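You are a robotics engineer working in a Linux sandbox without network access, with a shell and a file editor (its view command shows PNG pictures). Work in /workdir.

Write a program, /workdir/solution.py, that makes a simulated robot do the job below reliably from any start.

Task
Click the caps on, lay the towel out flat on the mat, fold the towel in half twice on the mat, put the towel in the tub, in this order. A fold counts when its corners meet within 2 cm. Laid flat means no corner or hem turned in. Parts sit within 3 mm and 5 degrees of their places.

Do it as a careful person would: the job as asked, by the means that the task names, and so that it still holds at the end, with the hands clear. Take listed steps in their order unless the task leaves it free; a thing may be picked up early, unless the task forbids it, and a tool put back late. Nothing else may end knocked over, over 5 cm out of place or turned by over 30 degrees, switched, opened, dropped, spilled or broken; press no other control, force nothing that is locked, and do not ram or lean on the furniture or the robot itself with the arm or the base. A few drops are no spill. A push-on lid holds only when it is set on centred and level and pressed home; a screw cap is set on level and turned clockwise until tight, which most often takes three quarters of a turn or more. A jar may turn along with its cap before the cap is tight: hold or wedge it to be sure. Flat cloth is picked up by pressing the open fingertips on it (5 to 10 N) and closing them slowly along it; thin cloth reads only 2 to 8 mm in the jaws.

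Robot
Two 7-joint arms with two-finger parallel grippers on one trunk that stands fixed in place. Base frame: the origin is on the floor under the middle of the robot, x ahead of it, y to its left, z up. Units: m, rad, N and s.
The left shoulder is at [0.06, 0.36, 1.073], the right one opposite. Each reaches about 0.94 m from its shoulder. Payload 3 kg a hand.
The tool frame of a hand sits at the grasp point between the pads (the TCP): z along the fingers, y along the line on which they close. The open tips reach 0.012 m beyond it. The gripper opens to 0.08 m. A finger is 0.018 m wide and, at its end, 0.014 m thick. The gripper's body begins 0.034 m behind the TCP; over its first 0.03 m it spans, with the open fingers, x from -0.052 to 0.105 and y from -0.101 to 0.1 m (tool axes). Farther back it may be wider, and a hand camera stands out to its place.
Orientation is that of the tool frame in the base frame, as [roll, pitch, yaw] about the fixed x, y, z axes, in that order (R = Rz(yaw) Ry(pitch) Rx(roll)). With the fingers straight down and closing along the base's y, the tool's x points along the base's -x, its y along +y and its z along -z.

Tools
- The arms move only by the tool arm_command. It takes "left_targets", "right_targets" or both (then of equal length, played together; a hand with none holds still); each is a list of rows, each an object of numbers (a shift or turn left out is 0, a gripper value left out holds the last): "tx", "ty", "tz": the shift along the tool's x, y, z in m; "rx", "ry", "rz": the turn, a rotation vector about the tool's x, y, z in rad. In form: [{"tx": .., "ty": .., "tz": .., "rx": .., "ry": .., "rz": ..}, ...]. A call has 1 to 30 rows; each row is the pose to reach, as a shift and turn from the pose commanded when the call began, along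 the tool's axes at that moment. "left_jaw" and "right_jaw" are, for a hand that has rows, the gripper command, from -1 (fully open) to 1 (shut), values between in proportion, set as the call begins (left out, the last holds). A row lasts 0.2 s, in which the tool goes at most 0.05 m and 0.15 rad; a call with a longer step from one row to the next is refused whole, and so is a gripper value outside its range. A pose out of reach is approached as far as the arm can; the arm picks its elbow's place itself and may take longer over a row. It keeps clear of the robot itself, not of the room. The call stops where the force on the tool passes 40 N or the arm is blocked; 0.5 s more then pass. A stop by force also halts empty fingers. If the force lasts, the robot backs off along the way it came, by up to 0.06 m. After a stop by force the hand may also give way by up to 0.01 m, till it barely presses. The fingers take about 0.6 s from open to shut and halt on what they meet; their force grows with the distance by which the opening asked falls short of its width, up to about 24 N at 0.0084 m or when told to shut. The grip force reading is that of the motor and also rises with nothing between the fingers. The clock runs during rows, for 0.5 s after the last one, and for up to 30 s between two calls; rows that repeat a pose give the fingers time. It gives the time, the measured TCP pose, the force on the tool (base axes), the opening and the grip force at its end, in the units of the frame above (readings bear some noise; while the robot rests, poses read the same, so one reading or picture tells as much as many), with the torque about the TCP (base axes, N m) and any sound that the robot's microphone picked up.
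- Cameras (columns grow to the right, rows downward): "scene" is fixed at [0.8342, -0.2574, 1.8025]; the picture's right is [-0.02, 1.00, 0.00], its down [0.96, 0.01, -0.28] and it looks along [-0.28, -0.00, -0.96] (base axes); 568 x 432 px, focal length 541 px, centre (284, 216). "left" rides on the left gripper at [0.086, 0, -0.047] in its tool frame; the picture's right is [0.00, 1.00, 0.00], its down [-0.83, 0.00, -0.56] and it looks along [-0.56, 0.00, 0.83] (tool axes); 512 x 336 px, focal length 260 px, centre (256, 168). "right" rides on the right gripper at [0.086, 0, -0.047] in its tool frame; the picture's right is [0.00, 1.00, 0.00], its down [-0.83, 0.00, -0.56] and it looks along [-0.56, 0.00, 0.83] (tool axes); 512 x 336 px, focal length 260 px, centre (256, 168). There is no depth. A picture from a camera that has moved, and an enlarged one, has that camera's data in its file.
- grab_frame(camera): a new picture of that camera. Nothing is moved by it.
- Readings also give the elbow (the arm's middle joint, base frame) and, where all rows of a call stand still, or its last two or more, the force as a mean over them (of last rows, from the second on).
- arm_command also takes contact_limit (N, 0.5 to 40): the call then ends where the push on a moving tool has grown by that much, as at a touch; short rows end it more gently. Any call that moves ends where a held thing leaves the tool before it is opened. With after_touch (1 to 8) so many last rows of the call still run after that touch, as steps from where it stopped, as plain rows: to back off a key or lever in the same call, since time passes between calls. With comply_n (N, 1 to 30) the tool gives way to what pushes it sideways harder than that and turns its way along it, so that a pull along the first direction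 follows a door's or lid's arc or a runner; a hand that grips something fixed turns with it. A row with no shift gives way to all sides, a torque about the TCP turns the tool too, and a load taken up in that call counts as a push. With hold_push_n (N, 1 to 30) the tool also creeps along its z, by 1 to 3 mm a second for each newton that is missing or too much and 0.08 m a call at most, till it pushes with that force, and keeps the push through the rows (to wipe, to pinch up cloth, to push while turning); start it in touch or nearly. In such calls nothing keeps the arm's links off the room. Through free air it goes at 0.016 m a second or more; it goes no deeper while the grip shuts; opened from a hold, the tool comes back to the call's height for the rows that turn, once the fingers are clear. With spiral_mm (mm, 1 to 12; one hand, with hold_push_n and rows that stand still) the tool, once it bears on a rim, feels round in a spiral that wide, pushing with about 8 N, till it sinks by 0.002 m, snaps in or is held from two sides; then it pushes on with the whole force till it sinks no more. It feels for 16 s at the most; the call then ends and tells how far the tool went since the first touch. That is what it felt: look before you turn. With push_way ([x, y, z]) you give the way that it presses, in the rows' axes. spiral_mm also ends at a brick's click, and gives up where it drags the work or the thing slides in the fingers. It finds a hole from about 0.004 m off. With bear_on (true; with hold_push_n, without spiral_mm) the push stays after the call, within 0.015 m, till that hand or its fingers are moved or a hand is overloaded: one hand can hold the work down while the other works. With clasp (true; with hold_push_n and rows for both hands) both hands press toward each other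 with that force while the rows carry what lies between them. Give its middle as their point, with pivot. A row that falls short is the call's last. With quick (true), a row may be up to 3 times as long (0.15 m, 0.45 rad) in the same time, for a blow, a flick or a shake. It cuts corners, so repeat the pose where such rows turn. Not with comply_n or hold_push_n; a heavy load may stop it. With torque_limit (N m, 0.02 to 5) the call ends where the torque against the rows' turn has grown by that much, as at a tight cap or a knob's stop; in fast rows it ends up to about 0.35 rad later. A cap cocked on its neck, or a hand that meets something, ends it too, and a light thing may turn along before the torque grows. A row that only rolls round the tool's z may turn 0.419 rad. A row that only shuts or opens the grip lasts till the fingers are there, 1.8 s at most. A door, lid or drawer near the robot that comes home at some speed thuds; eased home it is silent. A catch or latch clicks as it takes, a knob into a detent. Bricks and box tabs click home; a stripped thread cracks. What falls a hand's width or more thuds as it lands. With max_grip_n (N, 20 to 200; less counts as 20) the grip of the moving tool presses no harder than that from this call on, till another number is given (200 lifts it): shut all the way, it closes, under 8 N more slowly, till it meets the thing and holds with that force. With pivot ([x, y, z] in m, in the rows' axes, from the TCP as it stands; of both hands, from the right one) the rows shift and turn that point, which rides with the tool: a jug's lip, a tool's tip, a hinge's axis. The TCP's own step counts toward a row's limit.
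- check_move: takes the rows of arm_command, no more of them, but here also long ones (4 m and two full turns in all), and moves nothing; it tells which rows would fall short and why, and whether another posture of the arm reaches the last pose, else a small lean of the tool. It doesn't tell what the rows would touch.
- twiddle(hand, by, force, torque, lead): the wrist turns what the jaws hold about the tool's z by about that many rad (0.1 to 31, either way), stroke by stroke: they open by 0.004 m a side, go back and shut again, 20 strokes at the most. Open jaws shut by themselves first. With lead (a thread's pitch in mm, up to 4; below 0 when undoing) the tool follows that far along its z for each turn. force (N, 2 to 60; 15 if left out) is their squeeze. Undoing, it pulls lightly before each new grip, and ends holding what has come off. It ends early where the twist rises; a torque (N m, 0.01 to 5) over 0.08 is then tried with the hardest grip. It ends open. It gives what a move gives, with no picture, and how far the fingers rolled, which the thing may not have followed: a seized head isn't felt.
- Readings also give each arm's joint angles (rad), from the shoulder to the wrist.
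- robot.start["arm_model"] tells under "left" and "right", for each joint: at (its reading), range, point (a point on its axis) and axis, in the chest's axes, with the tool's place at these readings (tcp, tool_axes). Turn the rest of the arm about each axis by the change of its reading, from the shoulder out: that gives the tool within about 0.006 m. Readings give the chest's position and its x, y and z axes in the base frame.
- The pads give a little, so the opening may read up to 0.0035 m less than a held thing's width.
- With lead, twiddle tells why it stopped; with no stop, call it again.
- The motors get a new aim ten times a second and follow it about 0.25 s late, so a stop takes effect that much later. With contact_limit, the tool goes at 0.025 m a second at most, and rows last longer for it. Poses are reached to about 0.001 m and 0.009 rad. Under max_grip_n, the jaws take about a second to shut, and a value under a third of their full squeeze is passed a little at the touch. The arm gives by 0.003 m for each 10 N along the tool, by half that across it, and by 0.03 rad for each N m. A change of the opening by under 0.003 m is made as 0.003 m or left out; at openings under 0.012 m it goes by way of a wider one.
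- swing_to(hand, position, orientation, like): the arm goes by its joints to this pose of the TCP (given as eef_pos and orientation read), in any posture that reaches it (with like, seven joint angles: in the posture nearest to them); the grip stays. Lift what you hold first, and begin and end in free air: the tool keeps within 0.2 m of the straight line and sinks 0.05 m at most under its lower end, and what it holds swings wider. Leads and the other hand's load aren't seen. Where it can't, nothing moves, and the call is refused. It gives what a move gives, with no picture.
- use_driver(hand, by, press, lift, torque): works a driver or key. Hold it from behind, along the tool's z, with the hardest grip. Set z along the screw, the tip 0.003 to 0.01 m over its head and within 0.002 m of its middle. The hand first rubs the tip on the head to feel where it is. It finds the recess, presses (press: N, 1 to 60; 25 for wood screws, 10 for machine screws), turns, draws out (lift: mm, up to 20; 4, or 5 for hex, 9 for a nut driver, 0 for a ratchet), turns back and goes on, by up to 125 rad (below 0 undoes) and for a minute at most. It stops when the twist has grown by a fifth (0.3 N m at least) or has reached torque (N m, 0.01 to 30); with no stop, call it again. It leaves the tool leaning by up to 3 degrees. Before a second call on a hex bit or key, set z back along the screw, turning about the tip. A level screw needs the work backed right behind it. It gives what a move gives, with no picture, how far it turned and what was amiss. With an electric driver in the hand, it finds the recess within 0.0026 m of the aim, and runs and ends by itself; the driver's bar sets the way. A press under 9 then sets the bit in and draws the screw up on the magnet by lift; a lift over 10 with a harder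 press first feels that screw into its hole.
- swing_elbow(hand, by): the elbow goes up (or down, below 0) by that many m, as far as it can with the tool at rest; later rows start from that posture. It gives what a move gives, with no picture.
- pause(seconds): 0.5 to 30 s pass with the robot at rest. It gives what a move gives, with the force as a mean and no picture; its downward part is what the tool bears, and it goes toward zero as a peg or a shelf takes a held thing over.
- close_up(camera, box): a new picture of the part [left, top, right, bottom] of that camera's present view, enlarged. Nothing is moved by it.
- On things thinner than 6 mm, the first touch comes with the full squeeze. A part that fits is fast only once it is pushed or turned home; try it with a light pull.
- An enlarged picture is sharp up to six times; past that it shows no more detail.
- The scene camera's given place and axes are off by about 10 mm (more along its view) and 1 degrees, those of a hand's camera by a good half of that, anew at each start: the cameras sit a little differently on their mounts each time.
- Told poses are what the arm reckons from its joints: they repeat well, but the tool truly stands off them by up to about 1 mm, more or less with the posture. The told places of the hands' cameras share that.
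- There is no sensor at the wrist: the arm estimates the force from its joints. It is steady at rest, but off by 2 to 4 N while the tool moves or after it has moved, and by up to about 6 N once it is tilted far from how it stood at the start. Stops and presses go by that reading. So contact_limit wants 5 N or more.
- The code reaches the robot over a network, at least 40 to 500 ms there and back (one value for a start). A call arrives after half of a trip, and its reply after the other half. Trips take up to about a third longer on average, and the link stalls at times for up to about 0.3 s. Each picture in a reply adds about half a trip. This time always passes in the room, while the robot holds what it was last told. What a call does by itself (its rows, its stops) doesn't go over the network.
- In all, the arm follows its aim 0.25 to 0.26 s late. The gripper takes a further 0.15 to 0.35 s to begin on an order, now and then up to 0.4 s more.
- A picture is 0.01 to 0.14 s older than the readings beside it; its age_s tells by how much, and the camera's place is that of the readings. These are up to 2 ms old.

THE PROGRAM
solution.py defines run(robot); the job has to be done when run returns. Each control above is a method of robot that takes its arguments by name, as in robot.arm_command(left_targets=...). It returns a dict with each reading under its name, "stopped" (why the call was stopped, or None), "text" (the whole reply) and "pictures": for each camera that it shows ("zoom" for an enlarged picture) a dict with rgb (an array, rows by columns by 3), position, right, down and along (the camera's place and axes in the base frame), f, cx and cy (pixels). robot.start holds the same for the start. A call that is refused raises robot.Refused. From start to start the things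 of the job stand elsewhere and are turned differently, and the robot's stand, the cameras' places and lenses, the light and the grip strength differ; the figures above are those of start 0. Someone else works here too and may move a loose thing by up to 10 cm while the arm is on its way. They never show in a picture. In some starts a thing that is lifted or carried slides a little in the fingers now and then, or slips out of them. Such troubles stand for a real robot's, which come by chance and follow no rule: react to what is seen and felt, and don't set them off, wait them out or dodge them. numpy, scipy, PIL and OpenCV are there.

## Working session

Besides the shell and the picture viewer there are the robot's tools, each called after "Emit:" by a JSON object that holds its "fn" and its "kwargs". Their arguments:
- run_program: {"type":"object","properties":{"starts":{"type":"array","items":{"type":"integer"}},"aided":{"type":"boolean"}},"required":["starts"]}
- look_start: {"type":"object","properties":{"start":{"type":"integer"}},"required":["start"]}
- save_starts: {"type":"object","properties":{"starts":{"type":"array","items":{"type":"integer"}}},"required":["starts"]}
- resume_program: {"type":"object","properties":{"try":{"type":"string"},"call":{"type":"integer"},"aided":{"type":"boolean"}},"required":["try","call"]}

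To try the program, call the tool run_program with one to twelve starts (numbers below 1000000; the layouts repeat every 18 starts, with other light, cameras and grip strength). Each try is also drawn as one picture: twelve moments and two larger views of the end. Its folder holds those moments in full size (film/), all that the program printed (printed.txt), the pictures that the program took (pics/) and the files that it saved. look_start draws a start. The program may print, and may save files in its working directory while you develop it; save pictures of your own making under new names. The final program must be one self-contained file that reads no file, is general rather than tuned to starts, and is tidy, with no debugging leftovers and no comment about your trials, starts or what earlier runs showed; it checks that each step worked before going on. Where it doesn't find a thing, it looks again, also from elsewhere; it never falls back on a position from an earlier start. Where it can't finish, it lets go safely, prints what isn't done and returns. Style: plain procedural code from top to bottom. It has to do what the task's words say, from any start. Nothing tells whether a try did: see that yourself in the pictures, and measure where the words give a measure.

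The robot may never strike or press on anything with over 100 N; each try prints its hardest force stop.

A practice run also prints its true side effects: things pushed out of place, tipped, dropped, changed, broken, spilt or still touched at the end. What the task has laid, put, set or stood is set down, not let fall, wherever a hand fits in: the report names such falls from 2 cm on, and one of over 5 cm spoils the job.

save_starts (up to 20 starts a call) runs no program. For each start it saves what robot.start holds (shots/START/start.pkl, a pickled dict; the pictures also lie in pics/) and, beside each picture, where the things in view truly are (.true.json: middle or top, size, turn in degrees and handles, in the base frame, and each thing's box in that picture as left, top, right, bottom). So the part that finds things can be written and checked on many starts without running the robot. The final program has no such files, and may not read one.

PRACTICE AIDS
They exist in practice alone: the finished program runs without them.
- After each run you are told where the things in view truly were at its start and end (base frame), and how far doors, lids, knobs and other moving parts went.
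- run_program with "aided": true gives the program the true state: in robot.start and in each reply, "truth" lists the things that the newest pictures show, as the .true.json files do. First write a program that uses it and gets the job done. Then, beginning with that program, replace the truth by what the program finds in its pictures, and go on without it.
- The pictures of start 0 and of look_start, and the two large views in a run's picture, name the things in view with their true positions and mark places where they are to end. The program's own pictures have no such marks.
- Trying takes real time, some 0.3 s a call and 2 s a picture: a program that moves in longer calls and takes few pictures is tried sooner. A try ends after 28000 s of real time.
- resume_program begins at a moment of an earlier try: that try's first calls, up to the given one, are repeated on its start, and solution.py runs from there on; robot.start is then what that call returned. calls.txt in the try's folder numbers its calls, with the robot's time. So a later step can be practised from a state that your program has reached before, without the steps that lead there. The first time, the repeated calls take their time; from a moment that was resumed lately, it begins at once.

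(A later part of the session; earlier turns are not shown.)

```bash
cd /workdir && sed -n 400,780p src/c_cloth.py
```

```text
    """Press on the cloth just beyond a tip that is turned under and draw it inward; tells whether a hand could."""
    xy, shift = corner.xy + (corner.tucked + 0.012) * corner.inward, (2 * corner.tucked + 0.008) * corner.inward
    snap('unroll', W.view, None, [corner.xy, xy]); say('unroll', corner.tucked)
    for side in sides:
        park(OTHER[side])
        if stroke({side: presses_at(side, xy, shift)}, 0.0015):
            return True
    return False


def turn_out(corner, sides):
    """Set the fingertips down behind a tip that lies turned over on top and open them; tells whether a hand could."""
    snap('turnout', W.view, None, [corner.xy]); say('turnout', corner.tucked)
    for side in sides:
        park(OTHER[side])
        poses = low_poses(side, corner.xy + (corner.tucked + 0.026) * corner.inward, corner.inward, (0.0, 0.3, -0.3), 0.08)
        plan = plan_hands({side: [SimpleNamespace(pose=pose, gap=0.014) for pose in poses]}, [None], lambda *_: {})
        if plan:
            go_above(*plan[:2])
            bear_down({side: plan[0][side].pose}, 0.001)
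            set_jaws([side], 0.08, 4, max_grip_n=20)
            show('swept', side)
            move({side: raised(pose_of(side), 0.05)})
            return True
    return False


def put_down(sides):
    """Lower what hands hold onto the mat and let go of it."""
    places = {side: W.mat + [-0.05, 0.03 - 0.11 * INWARD[side]] for side in sides}
    high = {side: raised(pose_of(side), max(0.86 - pose_of(side)[2], 0.0)) for side in sides}
    move({side: [pose, *(within_reach(side, pose_at(places[side], z, pose[3])) for z in (pose[2], 0.79))]
          for side, pose in high.items()})
    move({side: raised(pose_of(side), -0.032) for side in sides}, step=0.005, contact_limit=6)
    let_go(*sides)


def carry(ways, **options):
    """Move hands that hold the towel; if that fails, put down what they still hold. Tells whether it worked."""
    if not move(ways, **options) and all(map(holds_cloth, ways)):
        return True
    say('CARRY FAILED', W.now['stopped'])
    put_down(list(ways))
    W.towel = W.mat
    return False


def laying(first, last, length):
    """Points (xy, z, part of the way) on which a hand draws cloth that hangs by a length out on the bench."""
    return [(first + gone * (last - first), TOUCH + 0.008 + left * length, 1 - left)
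            for gone, left in ((0.0, 1.0), (0.38, 0.7), (0.64, 0.35), (0.88, 0.05), (1.0, 0.0))]


# ---------------------------------------------------------------- spreading the towel

def lane():
    """How far to the left of the mat's middle the towel lies clear of the manifold and within the left hand's reach."""
    middle, yaw, _ = W.things["manifold"]
    edge = middle[1] + 0.075 * abs(np.sin(yaw)) + 0.02 * abs(np.cos(yaw))
    beyond = np.linalg.norm(W.mat + [0.13, 0.145] - SHOULDER["left"][:2]) - 0.85
    return float(np.clip(max(edge + 0.008 + TOWEL_SIDE / 2 - W.mat[1], beyond), 0.0, 0.033))


def one_hand_way(side, grip, first, last):
    """From a grip up till the towel hangs over `first` (to the fifth pose), and down onto the bench toward `last`."""
    pose, turn = grip.pose, wrap(heading(last - first) - heading(-grip.corner.inward))
    yaw = in_yaw_range(side, last, pose[3] + turn)
    steps = [(pose[:2] + 0.03 * unit(W.towel - pose[:2]), 0.82, pose[3]), (W.towel, 1.0, (pose[3] + yaw) / 2),
             (W.towel, 1.16, yaw), (first, 1.16, yaw)] + [(xy, z, yaw) for xy, z, _ in laying(first, last, 0.38)]
    return [pose] + [holding_pose(side, *step) for step in steps]


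def hang_by_one(corners, keep, grips_of):
    """Hang the towel from the first corner that can be had and draw it out; the left hand may `keep` its hold."""
    lines = W.mat + [((-0.14, -0.09), (0.12, 0.27)), ((-0.12, -0.02), (0.13, 0.33)), ((-0.02, -0.03), (0.12, 0.38)),
                     ((0.12, 0.28), (-0.14, -0.07))]
    for corner, side in itertools.product(corners, SIDES):
        park(OTHER[side])
        grips = sorted(grips_of(side, corner)[:6], key=lambda grip: np.cos(grip.pose[3] - heading(corner.inward)) < 0)
        for line, grip in itertools.product(lines, grips):
            way = one_hand_way(side, grip, *line)
            if way_room({side: way}, {side: posture(side, grip.pose)[0][0]}) > 0.001:
                snap('one', W.view, None, [corner.xy])
                if not pinch(side, grip):
                    break
                if carry({side: way[1:5]}, rest=3) and carry({side: way[5:]}, step=0.035):
                    W.towel, W.head = line.mean(0), line[1]
                    if not keep or side == "right" or line[1, 1] < line[0, 1]:
                        let_go(side)
                return


def two_hand_ways(grips, style, span=None):
    """From two grips up till the towel hangs between the hands (to the fifth pose), and down onto the mat."""
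    left, right = (grips[side].pose[:2] for side in SIDES)
    angle, middle, ways = wrap(heading(left - right) - np.pi / 2), (left + right) / 2, {}
    first, last = (W.mat + [x, style.y] for x in style.x)
    top, span = TOUCH + style.length + 0.04, span or np.linalg.norm(left - right) + style.slack
    for side, grip in grips.items():
        out, squared = -INWARD[side], grip.pose[3] - angle
        hanging = squared + wrap(np.pi / 2 - squared, np.pi)
        hung, turn = hanging, style.back * (squared - hanging)
        if style.turned:        # a hem hangs straight where the corner's tip points the way that it is drawn
            twist = heading(grip.corner.inward) - grip.pose[3]
            hung += wrap(heading(first - last) - twist + wrap(twist, np.pi / 2) - hanging)
            turn = INWARD[side] * np.sign(first[0] - last[0]) * np.pi / 4
        steps = [(middle, 0.81, 0.0, 0), *((middle + part * (W.mat + [0.0, style.y] - middle), z, part, 1)
                                           for part, z in ((0.33, 0.95), (0.67, top), (1.0, top + 0.01)))]
        steps = [(xy + out * (np.linalg.norm(left - right) / 2 - style.slack) * toward(np.pi / 2 + angle * (1 - part)), z,
                  grip.pose[3] + part * (hanging - grip.pose[3]), (0, -out * style.lean * leaning))
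                 for xy, z, part, leaning in steps]
        steps += [(xy + [0, out * (span - style.turned * (0.019 - 0.012 * part ** 3)) / 2], z, hung + part ** 3 * turn, (0, -out * style.lean * (1 - part)))
                  for xy, z, part in [(first, top, 0.0)] + laying(first, last, style.length)]
        if style.turned and last[0] > first[0]:       # a step back rolls the hem out from under the towel
            xy, z, yaw, lean = steps[-1]
            steps.append((xy - [0.028, 0.0], z, yaw, lean))
        ways[side] = [grip.pose] + [holding_pose(side, *step) for step in steps]
    return ways


def doubling_styles(length):
    """Ways to draw the towel onto the mat when it hangs doubled, by some length."""
    return [SimpleNamespace(x=x, y=y, lean=lean, turned=False, back=0, length=length, slack=0.0)
            for x, y in (((-0.1, 0.14), 0.08), ((-0.12, 0.11), 0.07), ((-0.12, 0.12), 0.1), ((-0.12, 0.11), 0.05))
            for lean in (0.0, 0.45)]


def hem_styles(far):
    """Ways to draw the towel onto the mat when it hangs by its far or near hem, first those that keep the same face up."""
    away, back = [(-0.19, 0.13), (-0.2, 0.12), (-0.17, 0.125)], [(0.165, -0.155), (0.18, -0.138), (0.13, -0.165)]
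    same, flipped = (away, back) if far else (back, away)
    return [SimpleNamespace(x=x, y=lane(), lean=lean, turned=turned, back=back, length=0.265, slack=0.01)
            for xs, turned, back in ((same, True, 1), (flipped, False, -1)) for x in xs for lean in (0.0, 0.45)]


def apart(poses):
    return np.linalg.norm(poses["left"][:3] - poses["right"][:3])


def stretch(length):
    """Draw the hands apart until the cloth between them, of about that length, is taut."""
    for limit in (5, 6, 7):
        here = {side: pose_of(side) for side in SIDES}
        if apart(here) < length - 0.027:
            more = (length - apart(here)) * unit(here["left"][:2] - here["right"][:2])
            move({side: here[side] - pose_at(INWARD[side] * more / 2, 0.0) for side in SIDES}, step=0.004, contact_limit=limit)


def hem_pairs(outline, corners, rather_far=False):
    """The best pairs of corners (for the left and the right hand) at the ends of a hem."""
    pairs = []
    for a, b in itertools.product([held_corner(outline)] if holds_cloth("left") else corners, corners):
        span, angle = np.linalg.norm(a.xy - b.xy), abs(wrap(heading(a.xy - b.xy) - np.pi / 2))
        off = (outline - b.xy) @ left_of(unit(a.xy - b.xy))
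        bulge, blunt = min(off.max(), -off.min()), max(a.angle, 1.7) + max(b.angle, 1.7) - 3.4
        if 0.2 + 0.04 * holds_cloth("left") < span < 0.315 and bulge < 0.03 and blunt < 0.9 and angle < 2.0:
            far = off.mean() > 0
            merit = a.square + b.square - 30 * max(abs(span - 0.288) - 0.012, 0.0) - 30 * bulge - blunt - 0.25 * angle
            pairs.append(SimpleNamespace(left=a, right=b, far=far, merit=merit + 0.8 * (far == rather_far and angle < 0.8)))
    return sorted(pairs, key=lambda pair: -pair.merit)[:3]


def held_corner(outline):
    held = pose_of("left")[:2]
    inward = unit(outline.mean(0) - held)
    return SimpleNamespace(xy=held - BITE * inward, inward=inward, angle=1.0, square=0.5)


def beside_corner(outline, corner):
    """Grips for the right hand on the far hem beside a corner: hung from there, the upper layer ends in a free corner."""
    along = unit(corner.inward - left_of(corner.inward))
    for reach, inset in itertools.product((0.075, 0.065, 0.055), (0.02, 0.026)):
        xy = corner.xy + reach * along + inset * left_of(along)
        if min(cv2.pointPolygonTest(np.float32(outline), tuple(xy + way * 0.032 * along), True) for way in (-1, 1)) > 0.007:
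            return hem_grips("right", xy, along)
    return []


def hang_by_two(options, styles, length=None):
    """Hang the towel from one of each hand's grips and draw it down onto the mat; tells whether the hands could try.

    Between two corners it is first stretched to their `length`. If it comes to lie doubled, the left hand keeps its hold.
    """
    if holds_cloth("left"):
        pose = pose_of("left")
        options["left"] = [SimpleNamespace(pose=pose, corner=SimpleNamespace(inward=toward(pose[3] + W.twist["left"])))]
    plan = plan_hands(options, styles, two_hand_ways)
    say('pair', [len(o) for o in options.values()], plan and ([g.pose[3] for g in plan[0].values()], plan[1]['right'], plan[2]))
    if plan is None:
        return False
    grips, tucks, style = plan
    snap('two', W.view, None, [g.pose[:2] for g in grips.values()])
    park("right")
    if not ((holds_cloth("left") or pinch("left", grips["left"])) and pinch("right", grips["right"], tucks["right"])):
        return True
    W.towel, W.leading = W.mat + [0.0, style.y], int(style.x[1] > 0)
    if not carry({side: way[1:5] for side, way in two_hand_ways(grips, style).items()}):
        return True
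    if length and all(W.at_tip.values()):
        stretch(length)
    span, options = apart({side: pose_of(side) for side in SIDES}) - 0.002, []
    say('hang %.3f' % span)
    for style in [style] + styles:
        ways = {side: [pose_of(side)] + way[5:] for side, way in two_hand_ways(grips, style, span).items()}
        options.append((min(way_room(ways, {side: joints_of(side) for side in SIDES}), 0.001), ways))
        if options[-1][0] == 0.001:
            break
    space, ways = max(options, key=lambda option: option[0])
    if space < 0.001 or len(options) > 1: say('lay', space, style)
    if carry({side: way[1] for side, way in ways.items()}, rest=3) and carry({side: way[2:] for side, way in ways.items()}, step=0.03):
        let_go(*(SIDES if style.back else ["right"]))
    return True


def hang_by_hem(pair):
    options = {"left": [] if holds_cloth("left") else grips_at("left", pair.left), "right": grips_at("right", pair.right)}
    return hang_by_two(options, hem_styles(pair.far), 0.3)


def named(frame):
    """The corners of an oblong, as {side: (near, far)}."""
    near_right, far_right, far_left, near_left = np.roll(frame, -np.argmin(frame.sum(1)), 0)
    return {"left": np.array([near_left, far_left]), "right": np.array([near_right, far_right])}


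def draw_apart(outline, left, right, inward, spare):
    """Flatten the two corners of a diagonal between spreading fingertips and draw them apart until it is taut.

    A corner whose tip might turn under is drawn inward by its entry in `inward`, and the other one the further out.
    Otherwise the diagonal is brought toward the mat's middle, by its slack and by `spare` more.
    """
    line, options = unit(left - right), {}
    slack = max(DIAGONAL - np.linalg.norm(left - right), 0.0) / 2 + 0.002
    centring = np.clip((W.mat + [-0.01, lane()] - (left + right) / 2) @ line, -slack - spare, slack + spare)
    if max(inward):
        centring = (slack + max(inward)) * (1 if inward[1] > inward[0] else -1)
    for side, corner, out in (("left", left, line), ("right", right, -line)):
        tip, shift = outline[np.argmin(np.linalg.norm(outline - corner - 0.03 * out, axis=1))], centring * line + slack * out
        options[side] = spreads_at(side, tip - 0.036 * out, shift, 0.018 * out) + presses_at(side, tip - 0.05 * out, shift)
    return stroke(options, 0.0015)


def missing_tip(outline, corner):
    """How far an outline stays short of a corner of its frame; if it comes close, of where its hems would meet."""
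    distances = np.linalg.norm(outline - corner, axis=1)
    first, second = (line_through(outline[(distances.argmin() + way * np.arange(12, 45)) % len(outline)]) for way in (1, -1))
    if distances.min() > 0.012 or abs(first[1] @ second[1]) > 0.4:
        return distances.min()
    return min(np.linalg.norm(outline - crossing(first, second), axis=1).min(), distances.min() + 0.008)


def flatness(outline):
    """An outline's frame and cover, and how far its sides, corners and hems are from those of the flat towel."""
    ends = named(frame_of(outline))
    frame = np.stack([ends[side] for side in SIDES])
    sides = np.concatenate([np.linalg.norm(np.diff(frame, axis=axis), axis=-1).ravel() for axis in (0, 1)])
    ring = np.float32(frame.reshape(4, 2)[[0, 1, 3, 2]])
    say('SEEN %.3f' % cover_of(outline), (sides * 1000).round(), np.round([1000 * missing_tip(outline, c) for c in frame.reshape(4, 2)]), 'bow %.1f' % (1000 * max(abs(cv2.pointPolygonTest(ring, point, True)) for point in outline[::4].tolist())), 'off %d' % (1000 * abs(frame - W.mat).max()))
    return SimpleNamespace(frame=frame, cover=cover_of(outline), off=abs(frame - W.mat).max(),
                           sides=abs(sides - TOWEL_SIDE - 0.003).max(),
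                           tips=np.array([[missing_tip(outline, corner) for corner in row] for row in frame]),
                           hems=max(abs(cv2.pointPolygonTest(ring, point, True)) for point in outline[::4].tolist()))


def smooth_out(outline):
    """Draw the diagonals of a spread towel taut in turn while that helps; returns its outline and whether it lies flat."""
    flaws, k, mends = [], None, []
    while True:
        seen = flatness(outline)
        if seen.cover < 0.8 or seen.sides > 0.045 or seen.tips.max() > 0.08 or seen.off > 0.22:
            return outline, False
        stubborn = seen.tips.max() > 0.008 and len(flaws) > 1 and turn_out not in mends
        if stubborn or seen.tips.max() > 0.02:
            tip = seen.frame.reshape(4, 2)[seen.tips.argmax()]
            corner = SimpleNamespace(xy=outline[np.linalg.norm(outline - tip, axis=1).argmin()],
                                     inward=unit(seen.frame.mean((0, 1)) - tip), tucked=seen.tips.max())
            mends.append(turn_out if stubborn or len(mends) == 1 else unroll)
            if len(mends) > 3 or not (mends[-1](corner, SIDES if tip[1] > W.mat[1] else SIDES[::-1]) or stubborn):
                return outline, False
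            outline = see_towel()
            continue
        snap('flat', W.view, outline, seen.frame.reshape(-1, 2))
        doubt = 0.6 + 0.2 * max(len(flaws), 2)      # a size that no stroke changes may be an error of the cameras
        flaws.append(max((1.02 - seen.cover) / 0.03 / doubt, seen.sides / 0.011 / doubt, seen.tips.max() / 0.008,
                         seen.hems / 0.01, (seen.off - 0.174) / 0.01))
        if len(flaws) > 2 and flaws[-1] < 1:
            return outline, True
        if len(flaws) > 7 or (len(flaws) > 3 and flaws[-1] > min(flaws[:-2]) - 0.1):
            return outline, False
        inward = np.where(seen.tips > 0.008, 2 * seen.tips, 0.0)
        if len(flaws) < 3:
            inward[:, W.leading] = np.maximum(inward[:, W.leading], 0.007)
        lefts, rights = seen.frame
        k = int(np.argmin(np.linalg.norm(lefts - rights[::-1], axis=1))) if k is None else 1 - k
        if not draw_apart(outline, lefts[k], rights[1 - k], (inward[0, k], inward[1, 1 - k]), 0.018 * (seen.off > 0.178)):
            return outline, False
        outline = see_towel()


def next_hang(outline, last):
    """With one corner of the towel in the left hand, take the next step toward a hem; returns its name, or None."""
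    corners, held = corners_of(outline), pose_of("left")[:2]
    pairs, tail = hem_pairs(outline, corners), max(corners, key=lambda corner: np.linalg.norm(corner.xy - held))
    say('tail', np.linalg.norm(tail.xy - held), tail.square, cover_of(outline), len(pairs))
    if last == "tips":      # two corners lie on each other: the upper one is pushed back
        apexes = ({"right": presses_at("right", pair.right.xy + 0.025 * pair.right.inward, 0.065 * pair.right.inward)}
                  for pair in pairs)
        snap('apex', W.view, outline)
        return "bared" if any(stroke(options, -0.0005) for options in apexes) else None
    if any(hang_by_hem(pair) for pair in pairs if last != "one" or (pair.right.square > 0.3 and cover_of(outline) > 0.55)):
        return "hem"
    if last != "one" or np.linalg.norm(tail.xy - held) < 0.335:
        return None
    ends = [tail] if tail.square > 0.1 else [SimpleNamespace(xy=end.xy - end.tucked * end.inward, inward=end.inward)
                                             for end in tucked_corners(outline) if np.linalg.norm(end.xy - tail.xy) < 0.04]
    if any(hang_by_two({"right": beside_corner(outline, end)}, doubling_styles(0.2)) for end in ends[:1]):
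        return "aslant"
    return "tips" if hang_by_two({"right": grips_at("right", tail)}, doubling_styles(0.235), 0.41) else None


def likely_corners(outline, last):
    """The outline's points, first those likeliest to be corners of the towel itself, and whether one may be a clean corner.

    That is the far end of a towel drawn out by one hand. In a heap it is a square corner without wrinkles.
    """
    corners = corners_of(outline)
    if last == "one":
        return sorted(corners, key=lambda corner: -np.sqrt(corner.square) - 20 * np.linalg.norm(corner.xy - W.head)), True
    if not any(corner.square > 0.3 and is_smooth(corner.xy, 0.04) for corner in corners):
        for tucked in tucked_corners(outline)[:1]:
            return sorted(corners, key=lambda corner: np.linalg.norm(corner.xy - tucked.xy)), False
    return sorted(corners, key=lambda corner: 0.2 * abs(corner.angle - 1.57) - np.sqrt(corner.square)
                  - 0.5 * is_smooth(corner.xy, 0.04) - 4 * np.linalg.norm(corner.xy - W.towel)), True


def spread_towel(last):
    """Lay the towel out flat on the mat; returns its corners.

    Hung by one corner and drawn out, it ends in the opposite one. Hung from there too and laid down doubled, it shows
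    a third corner, and so it can be hung by a hem. `last` names the way in which it was last hung.
    """
    strays = holds = hems = widest = 0
    while W.now["t"] < W.deadline:
        outline = see_towel()
        if holds_cloth("left"):
            step, holds = next_hang(outline, last) if holds < 5 else None, holds + 1
            if step is None:
                snap('letgo', W.view, outline)
                let_go("left")
            last, strays = step or last, strays + (step is None)
            say('did', step)
            continue
        outline, flat = smooth_out(outline)
        if flat:
            own('FLAT')
            return named(frame_of(outline))
        cover = cover_of(outline)
        holds, hems, widest = 0, hems + (1 if cover > widest + 0.03 else 2), max(widest, cover)
        pairs = hem_pairs(outline, corners_of(outline), last == "hem" and cover < 0.88 and not W.leading)
        if cover > 0.55 and hems < 7 and any(map(hang_by_hem, pairs)):
            last = "hem"
        else:
            hang_by_one(*likely_corners(outline, last), top_grips if strays % 3 == 2 else grips_at)
            last, hems, widest = "one", 0, 0
        say('did', last)
    raise Unfinished("the towel could not be laid out flat")


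def shake_out():
    """Undo folds: hang the towel from its uppermost layer, near the corner where the hems lie."""
    outline = see_towel()
    if cover_of(outline) < 0.62:
        hang_by_one(sorted(corners_of(outline), key=lambda corner: corner.xy.sum()), False, top_grips)
```

```bash
cd /workdir && cat dev/dev.py dev/zm.py dev/w5.py dev/w4.py dev/mk.sh; cat src/b_caps.py
```

```text
# ---------------------------------------------------------------- development only
import time, json, pickle, os
np.set_printoptions(precision=4, suppress=True, linewidth=200)
class Log:
    def __init__(self, robot):
        self.r = robot; self.start = robot.start; self.Refused = robot.Refused; self.n = 0
        self.put('start', {}, robot.start)
    def put(self, name, kw, r):
        with open('log.jsonl', 'a') as f:
            f.write(json.dumps({'n': self.n, 'call': name, 'kw': kw, 'r': {k: v for k, v in r.items() if k not in ('pictures', 'text')}}, default=lambda o: np.asarray(o).tolist()) + '\n')
        if name == 'swing_to' and abs(np.array(r[kw['hand'] + '_joint angles']) - kw['like']).max() > 0.1: say('POSTURE', np.round(kw['like'], 2), np.round(r[kw['hand'] + '_joint angles'], 2))
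        odd = [f'{k}: {v}' for k, v in r.items() if 'reach' in k or 'short' in k]
        if name != 'check_move' and ((r.get('stopped') and 'contact_limit' not in kw) or odd): say('ODD', (r.get('stopped') or '')[11:75], str(odd)[:90] if odd else '')
    def __getattr__(self, name):
        def f(**kw):
            r = getattr(self.r, name)(**kw); self.n += 1; self.put(name, kw, r)
            if r.get('t', 0) > getattr(W, 'cap', 1e9): raise Unfinished('cap')
            return r
        return f
def tidy(x):
    if isinstance(x, SimpleNamespace): return '<' + ' '.join(f'{k}={tidy(v)}' for k, v in vars(x).items()) + '>'
    if isinstance(x, (tuple, list)): return '(' + ','.join(str(tidy(v)) for v in x) + ')'
    if isinstance(x, (bool, np.bool_)): return 'TF'[not x]
    if isinstance(x, (float, np.floating)): return '%.4g' % x
    if isinstance(x, np.ndarray): return np.round(x, 3)
    return x
def guarded(job):
    import traceback
    try: job()
    except Unfinished as e: say('UNFINISHED', e)
    except Exception: say('CRASH', traceback.format_exc()[-900:])
    keep()
def say(*a):
    with open('notes.txt', 'a') as f:
        print('[%d %.0fs]' % (getattr(getattr(W, 'robot', None), 'n', 0), getattr(W, 'now', {}).get('t', 0)), *[tidy(x) for x in a], file=f)
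def thing(name):
    return [t for t in W.now.get('truth', []) if t['name'] == name]
def show(tag, side):
    say(tag, side[0], 'z%.1f' % ((pose_of(side)[2] - 0.752) * 1000), 'F%.1f' % W.now[side + '_contact_force'][2], 'gap%.1f' % (1000 * opening(side)), 'STOP' if W.now.get('stopped') else '')
def own(tag=''):
    t = thing('towel')
    say('true', tag, ' '.join('(%d,%d,%d)' % tuple(c) for c in np.round((np.array(t[0]['own_corners']) - [*W.mat, TABLE]) * 1000)) + ' open %s' % t[0]['lies_open'] if t else None)
def start_key(st): return '%.1f %.3f %.3f %.3f' % (st['pictures']['scene']['f'], *st['pictures']['scene']['position'])
def number():
    return json.load(open('/workdir/cache/keys.json'))[start_key(W.robot.start)]
def which(): return number() % 18
def keep():
    pickle.dump({k: v for k, v in vars(W).items() if k not in ('robot', 'now', 'view')}, open('state.pkl', 'wb'))
def quick_begin(robot):
    begin(Log(robot))
    f = f'/workdir/cache/{number()}.pkl'
    if os.path.exists(f): vars(W).update(pickle.load(open(f, 'rb')))
    else:
        find_mat(); keep(); say('calibrated'); pickle.dump({k: getattr(W, k) for k in ('mat', 'error', 'cast')}, open(f, 'wb'))
def last():
    return {k: v for k, v in W.last.items() if k != 'pictures'}
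NPIC = [0]
def snap(tag, view, outline=None, marks=()):
    "top view with marks; x runs up, y runs left as the robot sees it"
    im = from_above(view, view.rgb, W.mat + [-0.3, -0.3], (0.56, 0.86), MAT_TOP + 0.002, CELL).copy()
    px = lambda p: tuple(int(v) for v in ((np.asarray(p)[:2] - W.mat + 0.3) / CELL)[::-1])
    if outline is not None:
        for p in outline[::4]: cv2.circle(im, px(p), 0, (255, 255, 255), -1)
    for p in marks: cv2.circle(im, px(p), 4, (255, 255, 0), 1)
    im = im[::-1, ::-1].copy()
    t = thing('towel')
    for k, c in enumerate(t[0]['own_corners'] if t else []):
        q = np.array(px(c)); q = (im.shape[1] - 1 - int(q[0]), im.shape[0] - 1 - int(q[1]))
        cv2.circle(im, q, 2, (0, 255, 255), -1); cv2.putText(im, '%d:%d' % (k, round((c[2] - MAT_TOP) * 1000)), (q[0] + 4, q[1] - 4), 0, 0.45, (0, 255, 255), 1)
    NPIC[0] += 1
    cv2.imwrite('s%02d_%s.jpg' % (NPIC[0], tag), im[..., ::-1])
def brief(corners):
    return ' '.join('(%d,%d:%d)' % (*((c.xy - W.mat) * 1000), c.square * 100) for c in corners)
def resume_begin(robot, run):
    s = int(run.split('start')[1])
    log = Log(robot); now = dict(robot.start)
    first = json.loads(open(f'/workdir/runs/{run}/log.jsonl').readline())['r']
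    log.start = pickle.load(open(f'/workdir/shots/{s}/start.pkl', 'rb'))
    begin(log); W.now.update({k: v for k, v in now.items()})
    vars(W).update(pickle.load(open(f'/workdir/runs/{run}/state.pkl', 'rb')))
def peek(tag, side, xy, half=0.05, z=0.745):
    "enlarged picture round a point"
    v = close_look(side, [[xy[0] + a, xy[1] + b, z] for a in (-half, half) for b in (-half, half)], 2)
    NPIC[0] += 1
    cv2.imwrite('s%02d_%s.jpg' % (NPIC[0], tag), v.rgb[..., ::-1])
    return v
def true_corners():
    return np.array(thing('towel')[0]['own_corners'])
def variant():
    for k in range(20):
        try: os.mkdir(f'/workdir/dev/lock{k}'); return k
        except FileExistsError: pass
def replay(run, numbers):
    L = [json.loads(l) for l in open(f'/workdir/runs/{run}/log.jsonl')]
    for n in numbers:
        if L[n]['call'] not in ('grab_frame', 'close_up'): call(L[n]['call'], **L[n]['kw'])
def true_things():
    T = [t for c in ('scene', 'left', 'right') for t in json.load(open(f'/workdir/shots/{which()}/pics/000_{c}.true.json'))['things']]
    m = [t for t in T if t['name'] == 'glue manifold'][0]
    W.things['manifold'] = (np.array(m['centre'][:2]), np.radians(m['yaw']), MANIFOLD)
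    W.things['tub'] = (W.mat + [-0.1, 0.325], 0.0, TUB)
def tcorner(k):
    C = true_corners()[:, :2]
    return C[k], unit(C[k - 2] - C[k])
def tstate(tag, k):
    if not thing('towel'): return say(tag, 'unseen')
    C = true_corners()
    say(tag, 'k%d' % k, 'sides %d %d diag %d z %d' % tuple(1000 * v for v in (*(np.linalg.norm(C[k, :2] - C[(k + j) % 4, :2]) for j in (1, 3, 2)), C[k, 2] - MAT_TOP)), ((C[k, :2] - W.mat) * 1000).round())
def meet(tag):
    if not thing('towel'): return say(tag, 'unseen')
    C = true_corners()
    say(tag, 'MAX%d' % max(1000 * np.linalg.norm(a - b) for a, b in itertools.combinations(C, 2)), ' '.join('%d,%d,%d' % tuple(c) for c in np.round((C - [*W.mat, TABLE]) * 1000)))
def hem_dump(v):
    NPIC[0] += 1; cv2.imwrite('s%02d_hem.jpg' % NPIC[0], v.rgb[..., ::-1]); pickle.dump(v, open('hem%d.pkl' % NPIC[0], 'wb'))
def dump(tag, outline):
    pickle.dump((outline, true_corners() if thing('towel') else None, W.view), open('%s%d.pkl' % (tag, NPIC[0]), 'wb'))
def shot(tag, cams=('left', 'right')):
    NPIC[0] += 1
    cv2.imwrite('s%02d_%s.jpg' % (NPIC[0], tag), np.hstack([look(c).rgb[..., ::-1] for c in cams]))
def true_offset(side, grip):
    if not thing('towel'): return
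    C = true_corners()[:, :2]; C = C[np.argsort(C[:, 1] * INWARD[side])[:2]]; C = C[np.argsort(C[:, 0])]
    say('offset', side[0], '%.1f' % (1000 * (grip.pose[:2] - C.mean(0)) @ unit(C[1] - C[0])), 'len %.1f' % (1000 * np.linalg.norm(C[1] - C[0])))
def true_offset2(grips):
    if not thing('towel'): return
    C = true_corners()[:, :2]; C = C[np.argsort(C[:, 1])]; a, b = C[:2].mean(0), C[2:].mean(0)
    say('offset2', *['%.1f' % (1000 * (g.pose[:2] - (a + b) / 2) @ unit(b - a)) for g in grips.values()])
def run(robot):
    begin(Log(robot)); W.cap = 900
    def job():
        find_mat(); keep(); say('calibrated')
        cap_the_ports(); say('CAPS', W.snaps)
        W.done, W.deadline = 1, W.now["t"] + PATIENCE
        do_the_towel(); say('DONE'); clear_hands(); meet('END')
    guarded(job)
def job():
    do_the_towel(); say('DONE'); clear_hands(); meet('END')
def shake_out():
    raise Unfinished('no second round')
def params(v):
    W.v = v; W.deadline = 1e9; W.cap = 540; W.backs = [(0.028,), (0.028, 0.0), (0.028,), ()][v % 4]
def run(robot):
    quick_begin(robot); true_things(); params(0)
    guarded(job)
#!/bin/bash
cd /workdir; rm -rf dev/lock*; cat src/[a-y]_*.py dev/dev.py "$@" > solution.py; python3 -m py_compile solution.py; date
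python3 dev/names.py solution.py


# ---------------------------------------------------------------- finding caps and ports

CAP_RADIUS = 0.010
CAP_HEIGHT = 0.017
PORT_TOP = 0.7875
CAP_HOLD = 0.757                # height of the TCP at a cap on the table
CAP_SEATED = 0.7925             # and with that cap home on its port
LEANS = (0.0, 0.2, -0.2, 0.35, -0.35, 0.5)
PORT_PLACES = 0.038 * np.array([-1.5, -0.5, 0.5, 1.5])
MANIFOLD = np.array([[-0.075, 0.075, -0.02, 0.02, 0.77],
                     *([place - 0.01, place + 0.01, -0.01, 0.01, 0.793] for place in PORT_PLACES)])


def yellow(view):
    """Where a picture shows the yellow of the caps or the brass of the ports."""
    r, g, b = channels(view)
    return (np.minimum(r, g) - b > 0.22 * np.maximum(r, g) + 4) & (g > 0.68 * r) & (g < 1.1 * r)


def disc_mean(image, radius, inner=0.0):
    """The mean of an image over a disc or ring (in cells) round each point."""
    span = np.arange(-int(radius), int(radius) + 1)
    distance = np.hypot(*np.meshgrid(span, span))
    kernel = np.float32((distance <= radius) & (distance >= inner))
    return cv2.filter2D(np.float32(image), -1, kernel / kernel.sum(), borderType=cv2.BORDER_CONSTANT)


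def cylinder_mask(view, xy, low, high, radius):
    """The pixels that an upright cylinder covers."""
    rim = xy + radius * toward(np.linspace(0, 2 * np.pi, 16, endpoint=False)).T
    pixels = project(view, np.vstack([np.c_[rim, [z] * 16] for z in (low, high)]))
    mask = np.zeros(view.rgb.shape[:2], np.uint8)
    return cv2.fillConvexPoly(mask, cv2.convexHull(np.int32(np.clip(pixels, -1e4, 1e4) * 8)), 1, shift=3) > 0


def find_bore(view, near, within=0.004):
    """The middle of an open port's dark bore near a point, or None."""
    cell, half = 0.00025, within + 0.008
    corner = near - half
    r, g, _ = channels(view)
    light = from_above(view, r + g, corner, (2 * half,) * 2, PORT_TOP, cell)
    core, rim = disc_mean(light, 0.002 / cell), disc_mean(light, 0.0062 / cell, 0.0046 / cell)
    offsets = np.stack(np.indices(light.shape), -1) * cell - half
    darkness = np.where(np.linalg.norm(offsets, axis=-1) < within, core / (rim + 1), 9)
    best = np.unravel_index(darkness.argmin(), light.shape)
    if darkness[best] > 0.6 or core[best] == 0:
        return None
    middle = offsets[best]
    for _ in range(3):
        bore = (np.linalg.norm(offsets - middle, axis=-1) < 0.0046) & (light < 0.7 * core[best] + 0.3 * rim[best])
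        if not bore.any():
            return None
        middle = offsets[bore].mean(0)
    return near + middle


def row_of_ports(spots):
    """The places of four evenly spaced ports that lie nearest to four spots."""
    return np.mean(spots, 0) + np.outer(PORT_PLACES, unit(PORT_PLACES @ spots))


def find_ports(view):
    """Find the manifold as an evenly spaced row of four yellow spots; tells which ports are open."""
    cell, corner = 0.001, W.mat + [-0.3, -0.42]
    spots = from_above(view, np.float32(yellow(view)), corner, (0.56, 0.5), PORT_TOP - 0.008, cell)
    score = cv2.GaussianBlur(disc_mean(spots, 9) - disc_mean(spots, 20, 14), (0, 0), 2)
    peaks = corner + cell * np.argwhere((score == cv2.dilate(score, np.ones((21, 21)))) & (score > 0.15))
    best, least = None, 0.006
    for a, b in itertools.combinations(peaks, 2):
        spots = peaks[np.linalg.norm(row_of_ports([a, a, b, b])[:, None] - peaks, axis=-1).argmin(1)]
        misfit = np.linalg.norm(row_of_ports(spots) - spots, axis=1).max()
        if "manifold" in W.things:
            misfit += min(0.002, 0.1 * np.linalg.norm(spots.mean(0) - W.things["manifold"][0])) - 0.002
        if misfit < least and np.linalg.norm(spots[-1] - spots[0]) > 0.1:
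            best, least = spots, misfit
    if best is None:
        return None
    bores = [find_bore(view, spot, 0.005) for spot in best]
    places = np.array([spot if bore is None else bore for spot, bore in zip(best, bores)])
    is_open = np.array([bore is not None for bore in bores])
    along = unit(PORT_PLACES @ places)
    middle = np.average(places - np.outer(PORT_PLACES, along), 0, 1 + 4 * is_open)
    W.things["manifold"] = (middle, heading(along), MANIFOLD)
    return is_open


def ports_now():
    middle, yaw, _ = W.things["manifold"]
    return middle + np.outer(PORT_PLACES, toward(yaw))


def find_caps(view, middle, reach, cell):
    """The loose caps within reach of a point: where a cap's foot and its top would both be yellow."""
    mask = yellow(view)
    for port in ports_now():
        mask &= ~cylinder_mask(view, port, 0.768, 0.793, 0.0115)
    if has_cap():
        tcp = measured("right")[0]
        mask &= ~cylinder_mask(view, tcp[:2], tcp[2] - 0.02, tcp[2] + 0.005, 0.018)
    corner, score = middle - reach - 0.014, 0.0
    for z in (TABLE + 0.001, TABLE + CAP_HEIGHT - 0.002):
        plane = from_above(view, np.float32(mask), corner, (2 * reach + 0.028,) * 2, z, cell)
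        score += disc_mean(plane, 0.0095 / cell) - 0.2 * disc_mean(plane, 0.013 / cell, 0.011 / cell)
    places = corner + cell * np.stack(np.indices(score.shape), -1)
    offsets = places - W.mat
    score[(abs(places - middle).max(-1) > reach) | (offsets[..., 0] > 0.2)
          | ((offsets[..., 0] > 0.135) & (abs(offsets[..., 1] + 0.27) < 0.06))] = 0
    caps = []
    while score.max() > 1.4:
        near = np.linalg.norm(places - places[np.unravel_index(score.argmax(), score.shape)], axis=-1)
        caps.append(places[(near < 0.004) & (score > score.max() - 0.03)].mean(0))
        score[near < 0.017] = 0
    return caps


# ---------------------------------------------------------------- capping

def survey():
    """Look over the right part of the bench; returns the open ports and the loose caps."""
    caps, is_open = [], None
    for offset, yaw, distance, slant in (((-0.03, -0.24), 0.0, 0.34, 0.2), ((-0.03, -0.26), -1.4, 0.33, 0.4),
                                         ((0.0, -0.12), 0.3, 0.4, 0.4)):
        travel("right", looking("right", W.mat + offset, yaw, distance, slant))
        view = look("right")
        if find_ports(view) is None:
            continue
        seen = find_ports(close_look("right", np.c_[ports_now(), [PORT_TOP] * 4], 20))
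        is_open = is_open if seen is None else seen
        caps += [xy for xy in find_caps(view, W.mat + [-0.05, -0.12], 0.3, 0.001)
                 if all(np.linalg.norm(xy - cap) > 0.012 for cap in caps)]
        if is_open is not None and len(caps) + has_cap() == is_open.sum():
            break
    if is_open is None:
        raise Unfinished("the manifold was not found")
    return list(ports_now()[is_open]), caps


def has_cap():
    return 0.015 < opening("right") < 0.023


def holding(hold, above=0.0):
    """The pose of the right hand for a hold on a cap: it leans about its closing line."""
    return pose_at(hold.xy - hold.shy * toward(hold.yaw), hold.z + 0.006 * abs(hold.lean) + above,
                   hold.yaw, hold.lean * toward(hold.yaw))


def holds_at(xy, z, others, shy=0.0):
    """For each lean, the roomiest hold on a cap among others; `shy` keeps the pads back from its middle."""
    post = np.array([[-0.008, 0.008, -0.008, 0.008, TABLE + CAP_HEIGHT if z < 0.77 else 0.793]])
    things = [(other, 0.0, post) for other in others if np.linalg.norm(other - xy) > 0.01]
    if z < 0.77:
        things.append(W.things["manifold"])
    best = []
    for lean in LEANS:
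        options = []
        for tuck in (0.0, 0.1, 0.2):
            holds = [SimpleNamespace(xy=xy, z=z, shy=shy, lean=lean, yaw=yaw, tuck=tuck)
                     for yaw in np.arange(-2.9, 3.0, 0.125)]
            for hold, space in zip(holds, room("right", [holding(hold) for hold in holds], 0.034, things, tuck)):
                hold.merit = min(space, 0.012) - 0.0005 * abs(hold.yaw) - 0.004 * abs(lean) - 0.007 * tuck
            options += holds
        best.append(max(options, key=lambda hold: hold.merit))
    return best


def go_over(hold, above, gap=None):
    travel("right", holding(hold), gap, 0.825, hold.tuck, above)


def take_cap(hold):
    """Look at a cap from close by and grip it; tells whether it is in the fingers."""
    go_over(hold, 0.06, 0.034)
    seen = find_caps(close_look("right", [[*hold.xy, 0.75]], 70), hold.xy, 0.005, 0.00025)
    say('seen', [xy - hold.xy for xy in seen])
    if not seen or abs(seen[0] - hold.xy).max() > 0.0045:
        return False
    hold.xy = seen[0]
    if not move({"right": [holding(hold, 0.04), holding(hold)]}, step=0.005, contact_limit=8):
        stand(["right"], gap=0.0, max_grip_n=200)
    show('took', 'right')
    move({"right": holding(hold, 0.06)}, step=0.025, gaps=None if has_cap() else {"right": 0.034})
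    return has_cap()


def let_go_of_cap():
    stand(["right"], gap=0.03)
    move({"right": raised(pose_of("right"), 0.04)})


def set_cap_down(taken, caps):
    """Stand the cap that is in the fingers on a free place of the mat."""
    spots = [W.mat + (x, y) for x in (0.0, -0.08, 0.06) for y in (-0.08, -0.03, 0.02)]
    spot = max(spots, key=lambda xy: min(0.14, *np.linalg.norm(np.array([*caps, *ports_now()]) - xy, axis=1)))
    hold = holds_at(spot, taken.z, caps)[LEANS.index(taken.lean)]
    go_over(hold, 0.02)
    move({"right": holding(hold, -0.003)}, step=0.002, contact_limit=5)
    let_go_of_cap()


def press_down(**options):
    stand(["right"], 10, hold_push_n=26, push_way=(-measured("right")[1][2]).tolist(), **options)
    show('pressed %s %d' % (options, W.snaps), 'right')


def push_cap_on(hold):
    """Find the port's bore from close by, set the held cap on it and press until it snaps."""
    go_over(hold, 0.033)
    bore = find_bore(close_look("right", [[*hold.xy, PORT_TOP]], 45), hold.xy, 0.008)
    say('bore', None if bore is None else bore - hold.xy)
    if bore is None or not has_cap():
        return
    hold.xy, snaps = bore, W.snaps
    if move({"right": [holding(hold, 0.018), holding(hold, -0.008)]}, step=0.002, contact_limit=7):
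        show('touch %d' % W.snaps, 'right')
        if pose_of("right")[2] > holding(hold, 0.006)[2]:
            press_down(spiral_mm=4)
        if W.snaps == snaps and pose_of("right")[2] < holding(hold, 0.006)[2]:
            press_down()
    if W.snaps > snaps:
        let_go_of_cap()
    else:
        move({"right": holding(hold, 0.04)}, step=0.01)


def press_caps_home():
    """Press on every cap with shut fingertips."""
    for port in ports_now():
        hold = max(holds_at(port, 0.805, ports_now()), key=lambda hold: hold.merit)
        go_over(hold, 0.02, 0.0)
        if move({"right": holding(hold, -0.007)}, step=0.002, contact_limit=7):
            press_down()
        move({"right": holding(hold, 0.025)})


def cap_the_ports():
    taken = None
    park("left")
    for _ in range(16):
        ports, caps = survey()
        say('survey', len(ports), np.array(caps).round(3).tolist(), W.snaps, has_cap())
        if has_cap():
            set_cap_down(taken, caps)
            continue
        if not ports or not caps:
            break
        sets = holds_at(min(ports, key=lambda xy: xy[1]), CAP_SEATED, ports_now())
        enough = min(0.003, max(hold.merit for hold in sets) - 0.002)
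        pairs = [pair for cap in caps for pair in zip(holds_at(cap, CAP_HOLD, caps), sets)]
        taken, seat = max(pairs, key=lambda pair: min(pair[0].merit, pair[1].merit) + 0.1 * pair[0].merit)
        hemmed_in = [cap for cap in caps if abs(cap - W.mat).max() > 0.13]
        if not hemmed_in or (taken.merit > 0.002 and seat.merit > enough):
            say('plan', taken, seat)
            if take_cap(taken):
                push_cap_on(seat)
        else:
            taken = max((hold for cap in hemmed_in for shy in (0.0, 0.004)
                         for hold in holds_at(cap, CAP_HOLD + 0.004, caps, shy)), key=lambda hold: hold.merit)
            say('aside', taken)
            if take_cap(taken):
                set_cap_down(taken, caps)
    if ports:
        raise Unfinished(f"{len(ports)} of the ports have no cap")
    if W.snaps < len(PORT_PLACES):
        press_caps_home()
```

```bash
cd /workdir && for s in 112 114; do echo "== $s"; grep -v -E "^ *[0-9.]+ (stroke|tub|own)" runs/089_start$s/notes.txt | cut -c1-210 | sed -n '/FLAT/,$p' | head -60; done
```

```text
== 112
[306 489s] true FLAT (-161,-131,2) (125,-137,3) (147,160,3) (-149,154,2) open 0.96
[306 489s] fold plan (1,2) (([-1.542 -0.003  0.1  ],[1.557 0.    0.   ]),0,[0.03  0.028])
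[312 500s] chord l (294.5,-1.25)
[312 500s] offset l 1.1 len 296.1
[313 500s] chord r (288,-4.5)
[313 500s] offset r 3.2 len 286.1
[317 504s] ODD row 1 (right hand): the force on the tool passed its limit at 40 
[318 508s] ridge 2.5 l z4.1 F0.6 gap2.5 
[318 508s] ridge 2.5 r z3.1 F3.0 gap2.5 
[319 512s] hung MAX300 -141,-124,33 -125,-117,36 -128,176,36 -131,171,35
[320 515s] laid MAX301 -102,-125,4 -100,-120,2 -98,176,2 -102,173,2
[339 541s] STRIP 0.1524 0.2982 0.9459
[339 541s] FOLD1 MAX301 -102,-125,3 -100,-120,2 -98,176,2 -102,173,2
[343 549s] hems -0.00325 0 0
[343 549s] hems MAX301 -102,-125,3 -100,-120,2 -98,176,2 -102,173,2
[349 555s] hems -0.003 0 0
[349 555s] hems MAX300 -102,-124,4 -100,-120,2 -98,176,2 -102,170,2
[355 560s] hems -0.00275 0.0155 0
[355 560s] hems MAX298 -102,-122,4 -100,-120,2 -98,176,2 -103,167,2
[355 560s] room 13 0.012
[360 571s] offset2 -1.4 -0.2
[364 579s] ridge 2.0 l z5.2 F3.9 gap2.9 
[364 579s] ridge 2.0 r z5.1 F5.0 gap2.2 
[365 582s] hung MAX25 -101,-112,33 -96,-96,24 -91,-96,20 -84,-93,28
[366 585s] laid MAX17 -104,-32,8 -106,-34,2 -98,-33,2 -99,-18,2
[367 586s] release [-0.094  0.101] [0.035 0.1  ]
[381 610s] PACKET 0.152 0.1557 0.9255
[381 610s] FOLD2 MAX16 -104,-32,8 -106,-33,2 -98,-33,2 -99,-18,2
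[382 610s] tub [-0.1   0.32] 0.002103 ()
[382 610s] NO ROOM -0.002625
[392 631s] scooped l z5.7 F5.0 gap3.2 
[392 631s] scooped r z5.7 F4.0 gap11.5 
[392 631s] scooped MAX17 -103,-33,8 -105,-34,2 -98,-33,2 -99,-18,2
[407 656s] REGRIP MAX17 -103,-34,8 -105,-34,2 -98,-33,2 -99,-18,2
[408 656s] tub [-0.1    0.319] 0.007899 ()
[408 656s] NO ROOM -0.002625
[418 680s] scooped l z5.2 F2.5 gap3.6 
[418 680s] scooped r z5.5 F2.4 gap11.9 
[418 680s] scooped MAX17 -109,-25,7 -105,-34,2 -98,-33,2 -99,-18,2
[436 706s] REGRIP MAX16 -108,-26,8 -104,-34,2 -98,-33,2 -99,-18,2
[437 706s] tub [-0.1    0.319] 0.006101 ()
[437 706s] NO ROOM -0.002625
[447 729s] scooped l z5.5 F3.9 gap4.3 
[447 729s] scooped r z5.6 F5.6 gap12.2 
[447 729s] scooped MAX16 -109,-25,7 -103,-34,3 -98,-33,2 -99,-18,2
[462 754s] REGRIP MAX17 -107,-27,8 -103,-35,3 -98,-33,2 -99,-18,2
[463 754s] tub [-0.1   0.32] 0.005151 ()
[463 754s] NO ROOM -0.002625
[473 777s] scooped l z5.2 F3.7 gap3.6 
[473 777s] scooped r z5.4 F3.4 gap12.2 
[473 777s] scooped MAX17 -109,-21,7 -101,-34,3 -98,-33,2 -99,-18,2
[488 800s] REGRIP MAX16 -108,-22,8 -101,-34,3 -98,-33,2 -99,-18,2
[488 800s] FAILED
[502 824s] pinch R [-3. -1.] 0 lean0.4 l z7.8 F8.1 gap2.9 
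[515 848s] SEEN 0.276 [246. 254. 100. 118.] [13.  7. 19. 21.] bow 30.3 off 185
[523 866s] pinch X [-7.  0.] 0 lean0.4 l z3.8 F0.3 gap2.9 
[526 875s] did one
[529 878s] tail 0.2761 4.051e-05 0.3645 1
[531 881s] did None
[542 896s] SEEN 0.396 [284. 285. 117. 131.] [22.  2. 14.  6.] bow 20.5 off 403
== 114
[388 643s] true FLAT (-163,-137,2) (131,-145,4) (132,153,4) (-161,150,2) open 0.99
[388 643s] fold plan (1,2) (([-1.563 -0.001  0.1  ],[1.556 0.    0.   ]),0,[0.03  0.028])
[394 655s] chord l (292,2)
[394 655s] offset l -1.0 len 293.0
[395 655s] chord r (297,-3.5)
[395 655s] offset r 1.5 len 294.1
[399 664s] ridge 2.5 l z4.4 F3.6 gap2.4 
[399 664s] ridge 2.5 r z2.9 F10.2 gap2.4 
[400 664s] ODD row 1 (right hand): the force on the tool passed its limit at 40 
[400 665s] CARRY FAILED stopped in row 1 (right hand): the force on the tool passed its limit at 40 N (the readings are from after the stop); the commanded pose is now the measured one
[404 676s] FAILED
[415 693s] POSTURE [-0.33  0.03 -0.    2.7   0.    0.41  0.18] [-0.49  0.03  0.15  2.7  -0.01  0.41  0.19]
[422 705s] pinch R [-2. -2.] 0 lean0.0 r z5.2 F6.3 gap3.3 
[433 728s] POSTURE [ 0.07 -0.09 -0.    2.18  0.02  1.35  0.06] [ 0.18 -0.09 -0.12  2.18  0.01  1.35  0.06]
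[435 730s] SEEN 0.409 [276. 316. 124. 154.] [30. 26. 15. 34.] bow 26.2 off 328
[443 747s] pinch R [-7. -3.] 0 lean0.6 l z7.6 F6.9 gap2.7 
[448 760s] did one
[456 771s] SEEN 0.352 [120. 114. 312. 288.] [34. 13. 25. 34.] bow 29.4 off 201
[464 789s] pinch X [10.  5.] 0 lean0.1 l z3.0 F0.5 gap1.8 
[467 798s] did one
[470 800s] tail 0.3652 0.4832 0.5142 1
[470 800s] pair (2,1) ((1.632,-1.898),0,<x=(-0.1,0.14) y=0.08 lean=0 turned=F back=0 length=0.2 slack=0>)
[477 811s] ODD row 1 (right hand): the force on the tool passed its limit at 40 
[478 813s] ridge 2.5 r z3.3 F1.8 gap2.4 
[479 816s] hang 0.307
[483 823s] did aslant
[487 829s] tail 0.3349 2.381e-05 0.5498 1
[487 829s] pair (1,10) ((-1.574,-0.2579),0,<x=(-0.19,0.13) y=0 lean=0 turned=F back=-1 length=0.265 slack=0.01>)
[488 846s] REFUSED 0 it found no way there; nothing moved
[488 846s] REFUSED 0.04 it found no way there; nothing moved
[488 846s] REFUSED 0.08 it found no way there; nothing moved
[495 858s] pinch X [ 5. -7.] 0 lean0.0 r z3.4 F1.5 gap2.4 
[500 869s] hang 0.269
[504 879s] did hem
[516 897s] SEEN 0.818 [270. 296. 302. 153.] [ 1. 13.  4.  0.] bow 111.2 off 156
[516 897s] pair (10,10) None
[516 897s] pair (6,10) None
[516 897s] pair (10,16) ((-0.6601,0.6835),0,<x=(-0.19,0.13) y=0 lean=0.45 turned=T back=1 length=0.265 slack=0.01>)
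[517 897s] UNFINISHED cap
```

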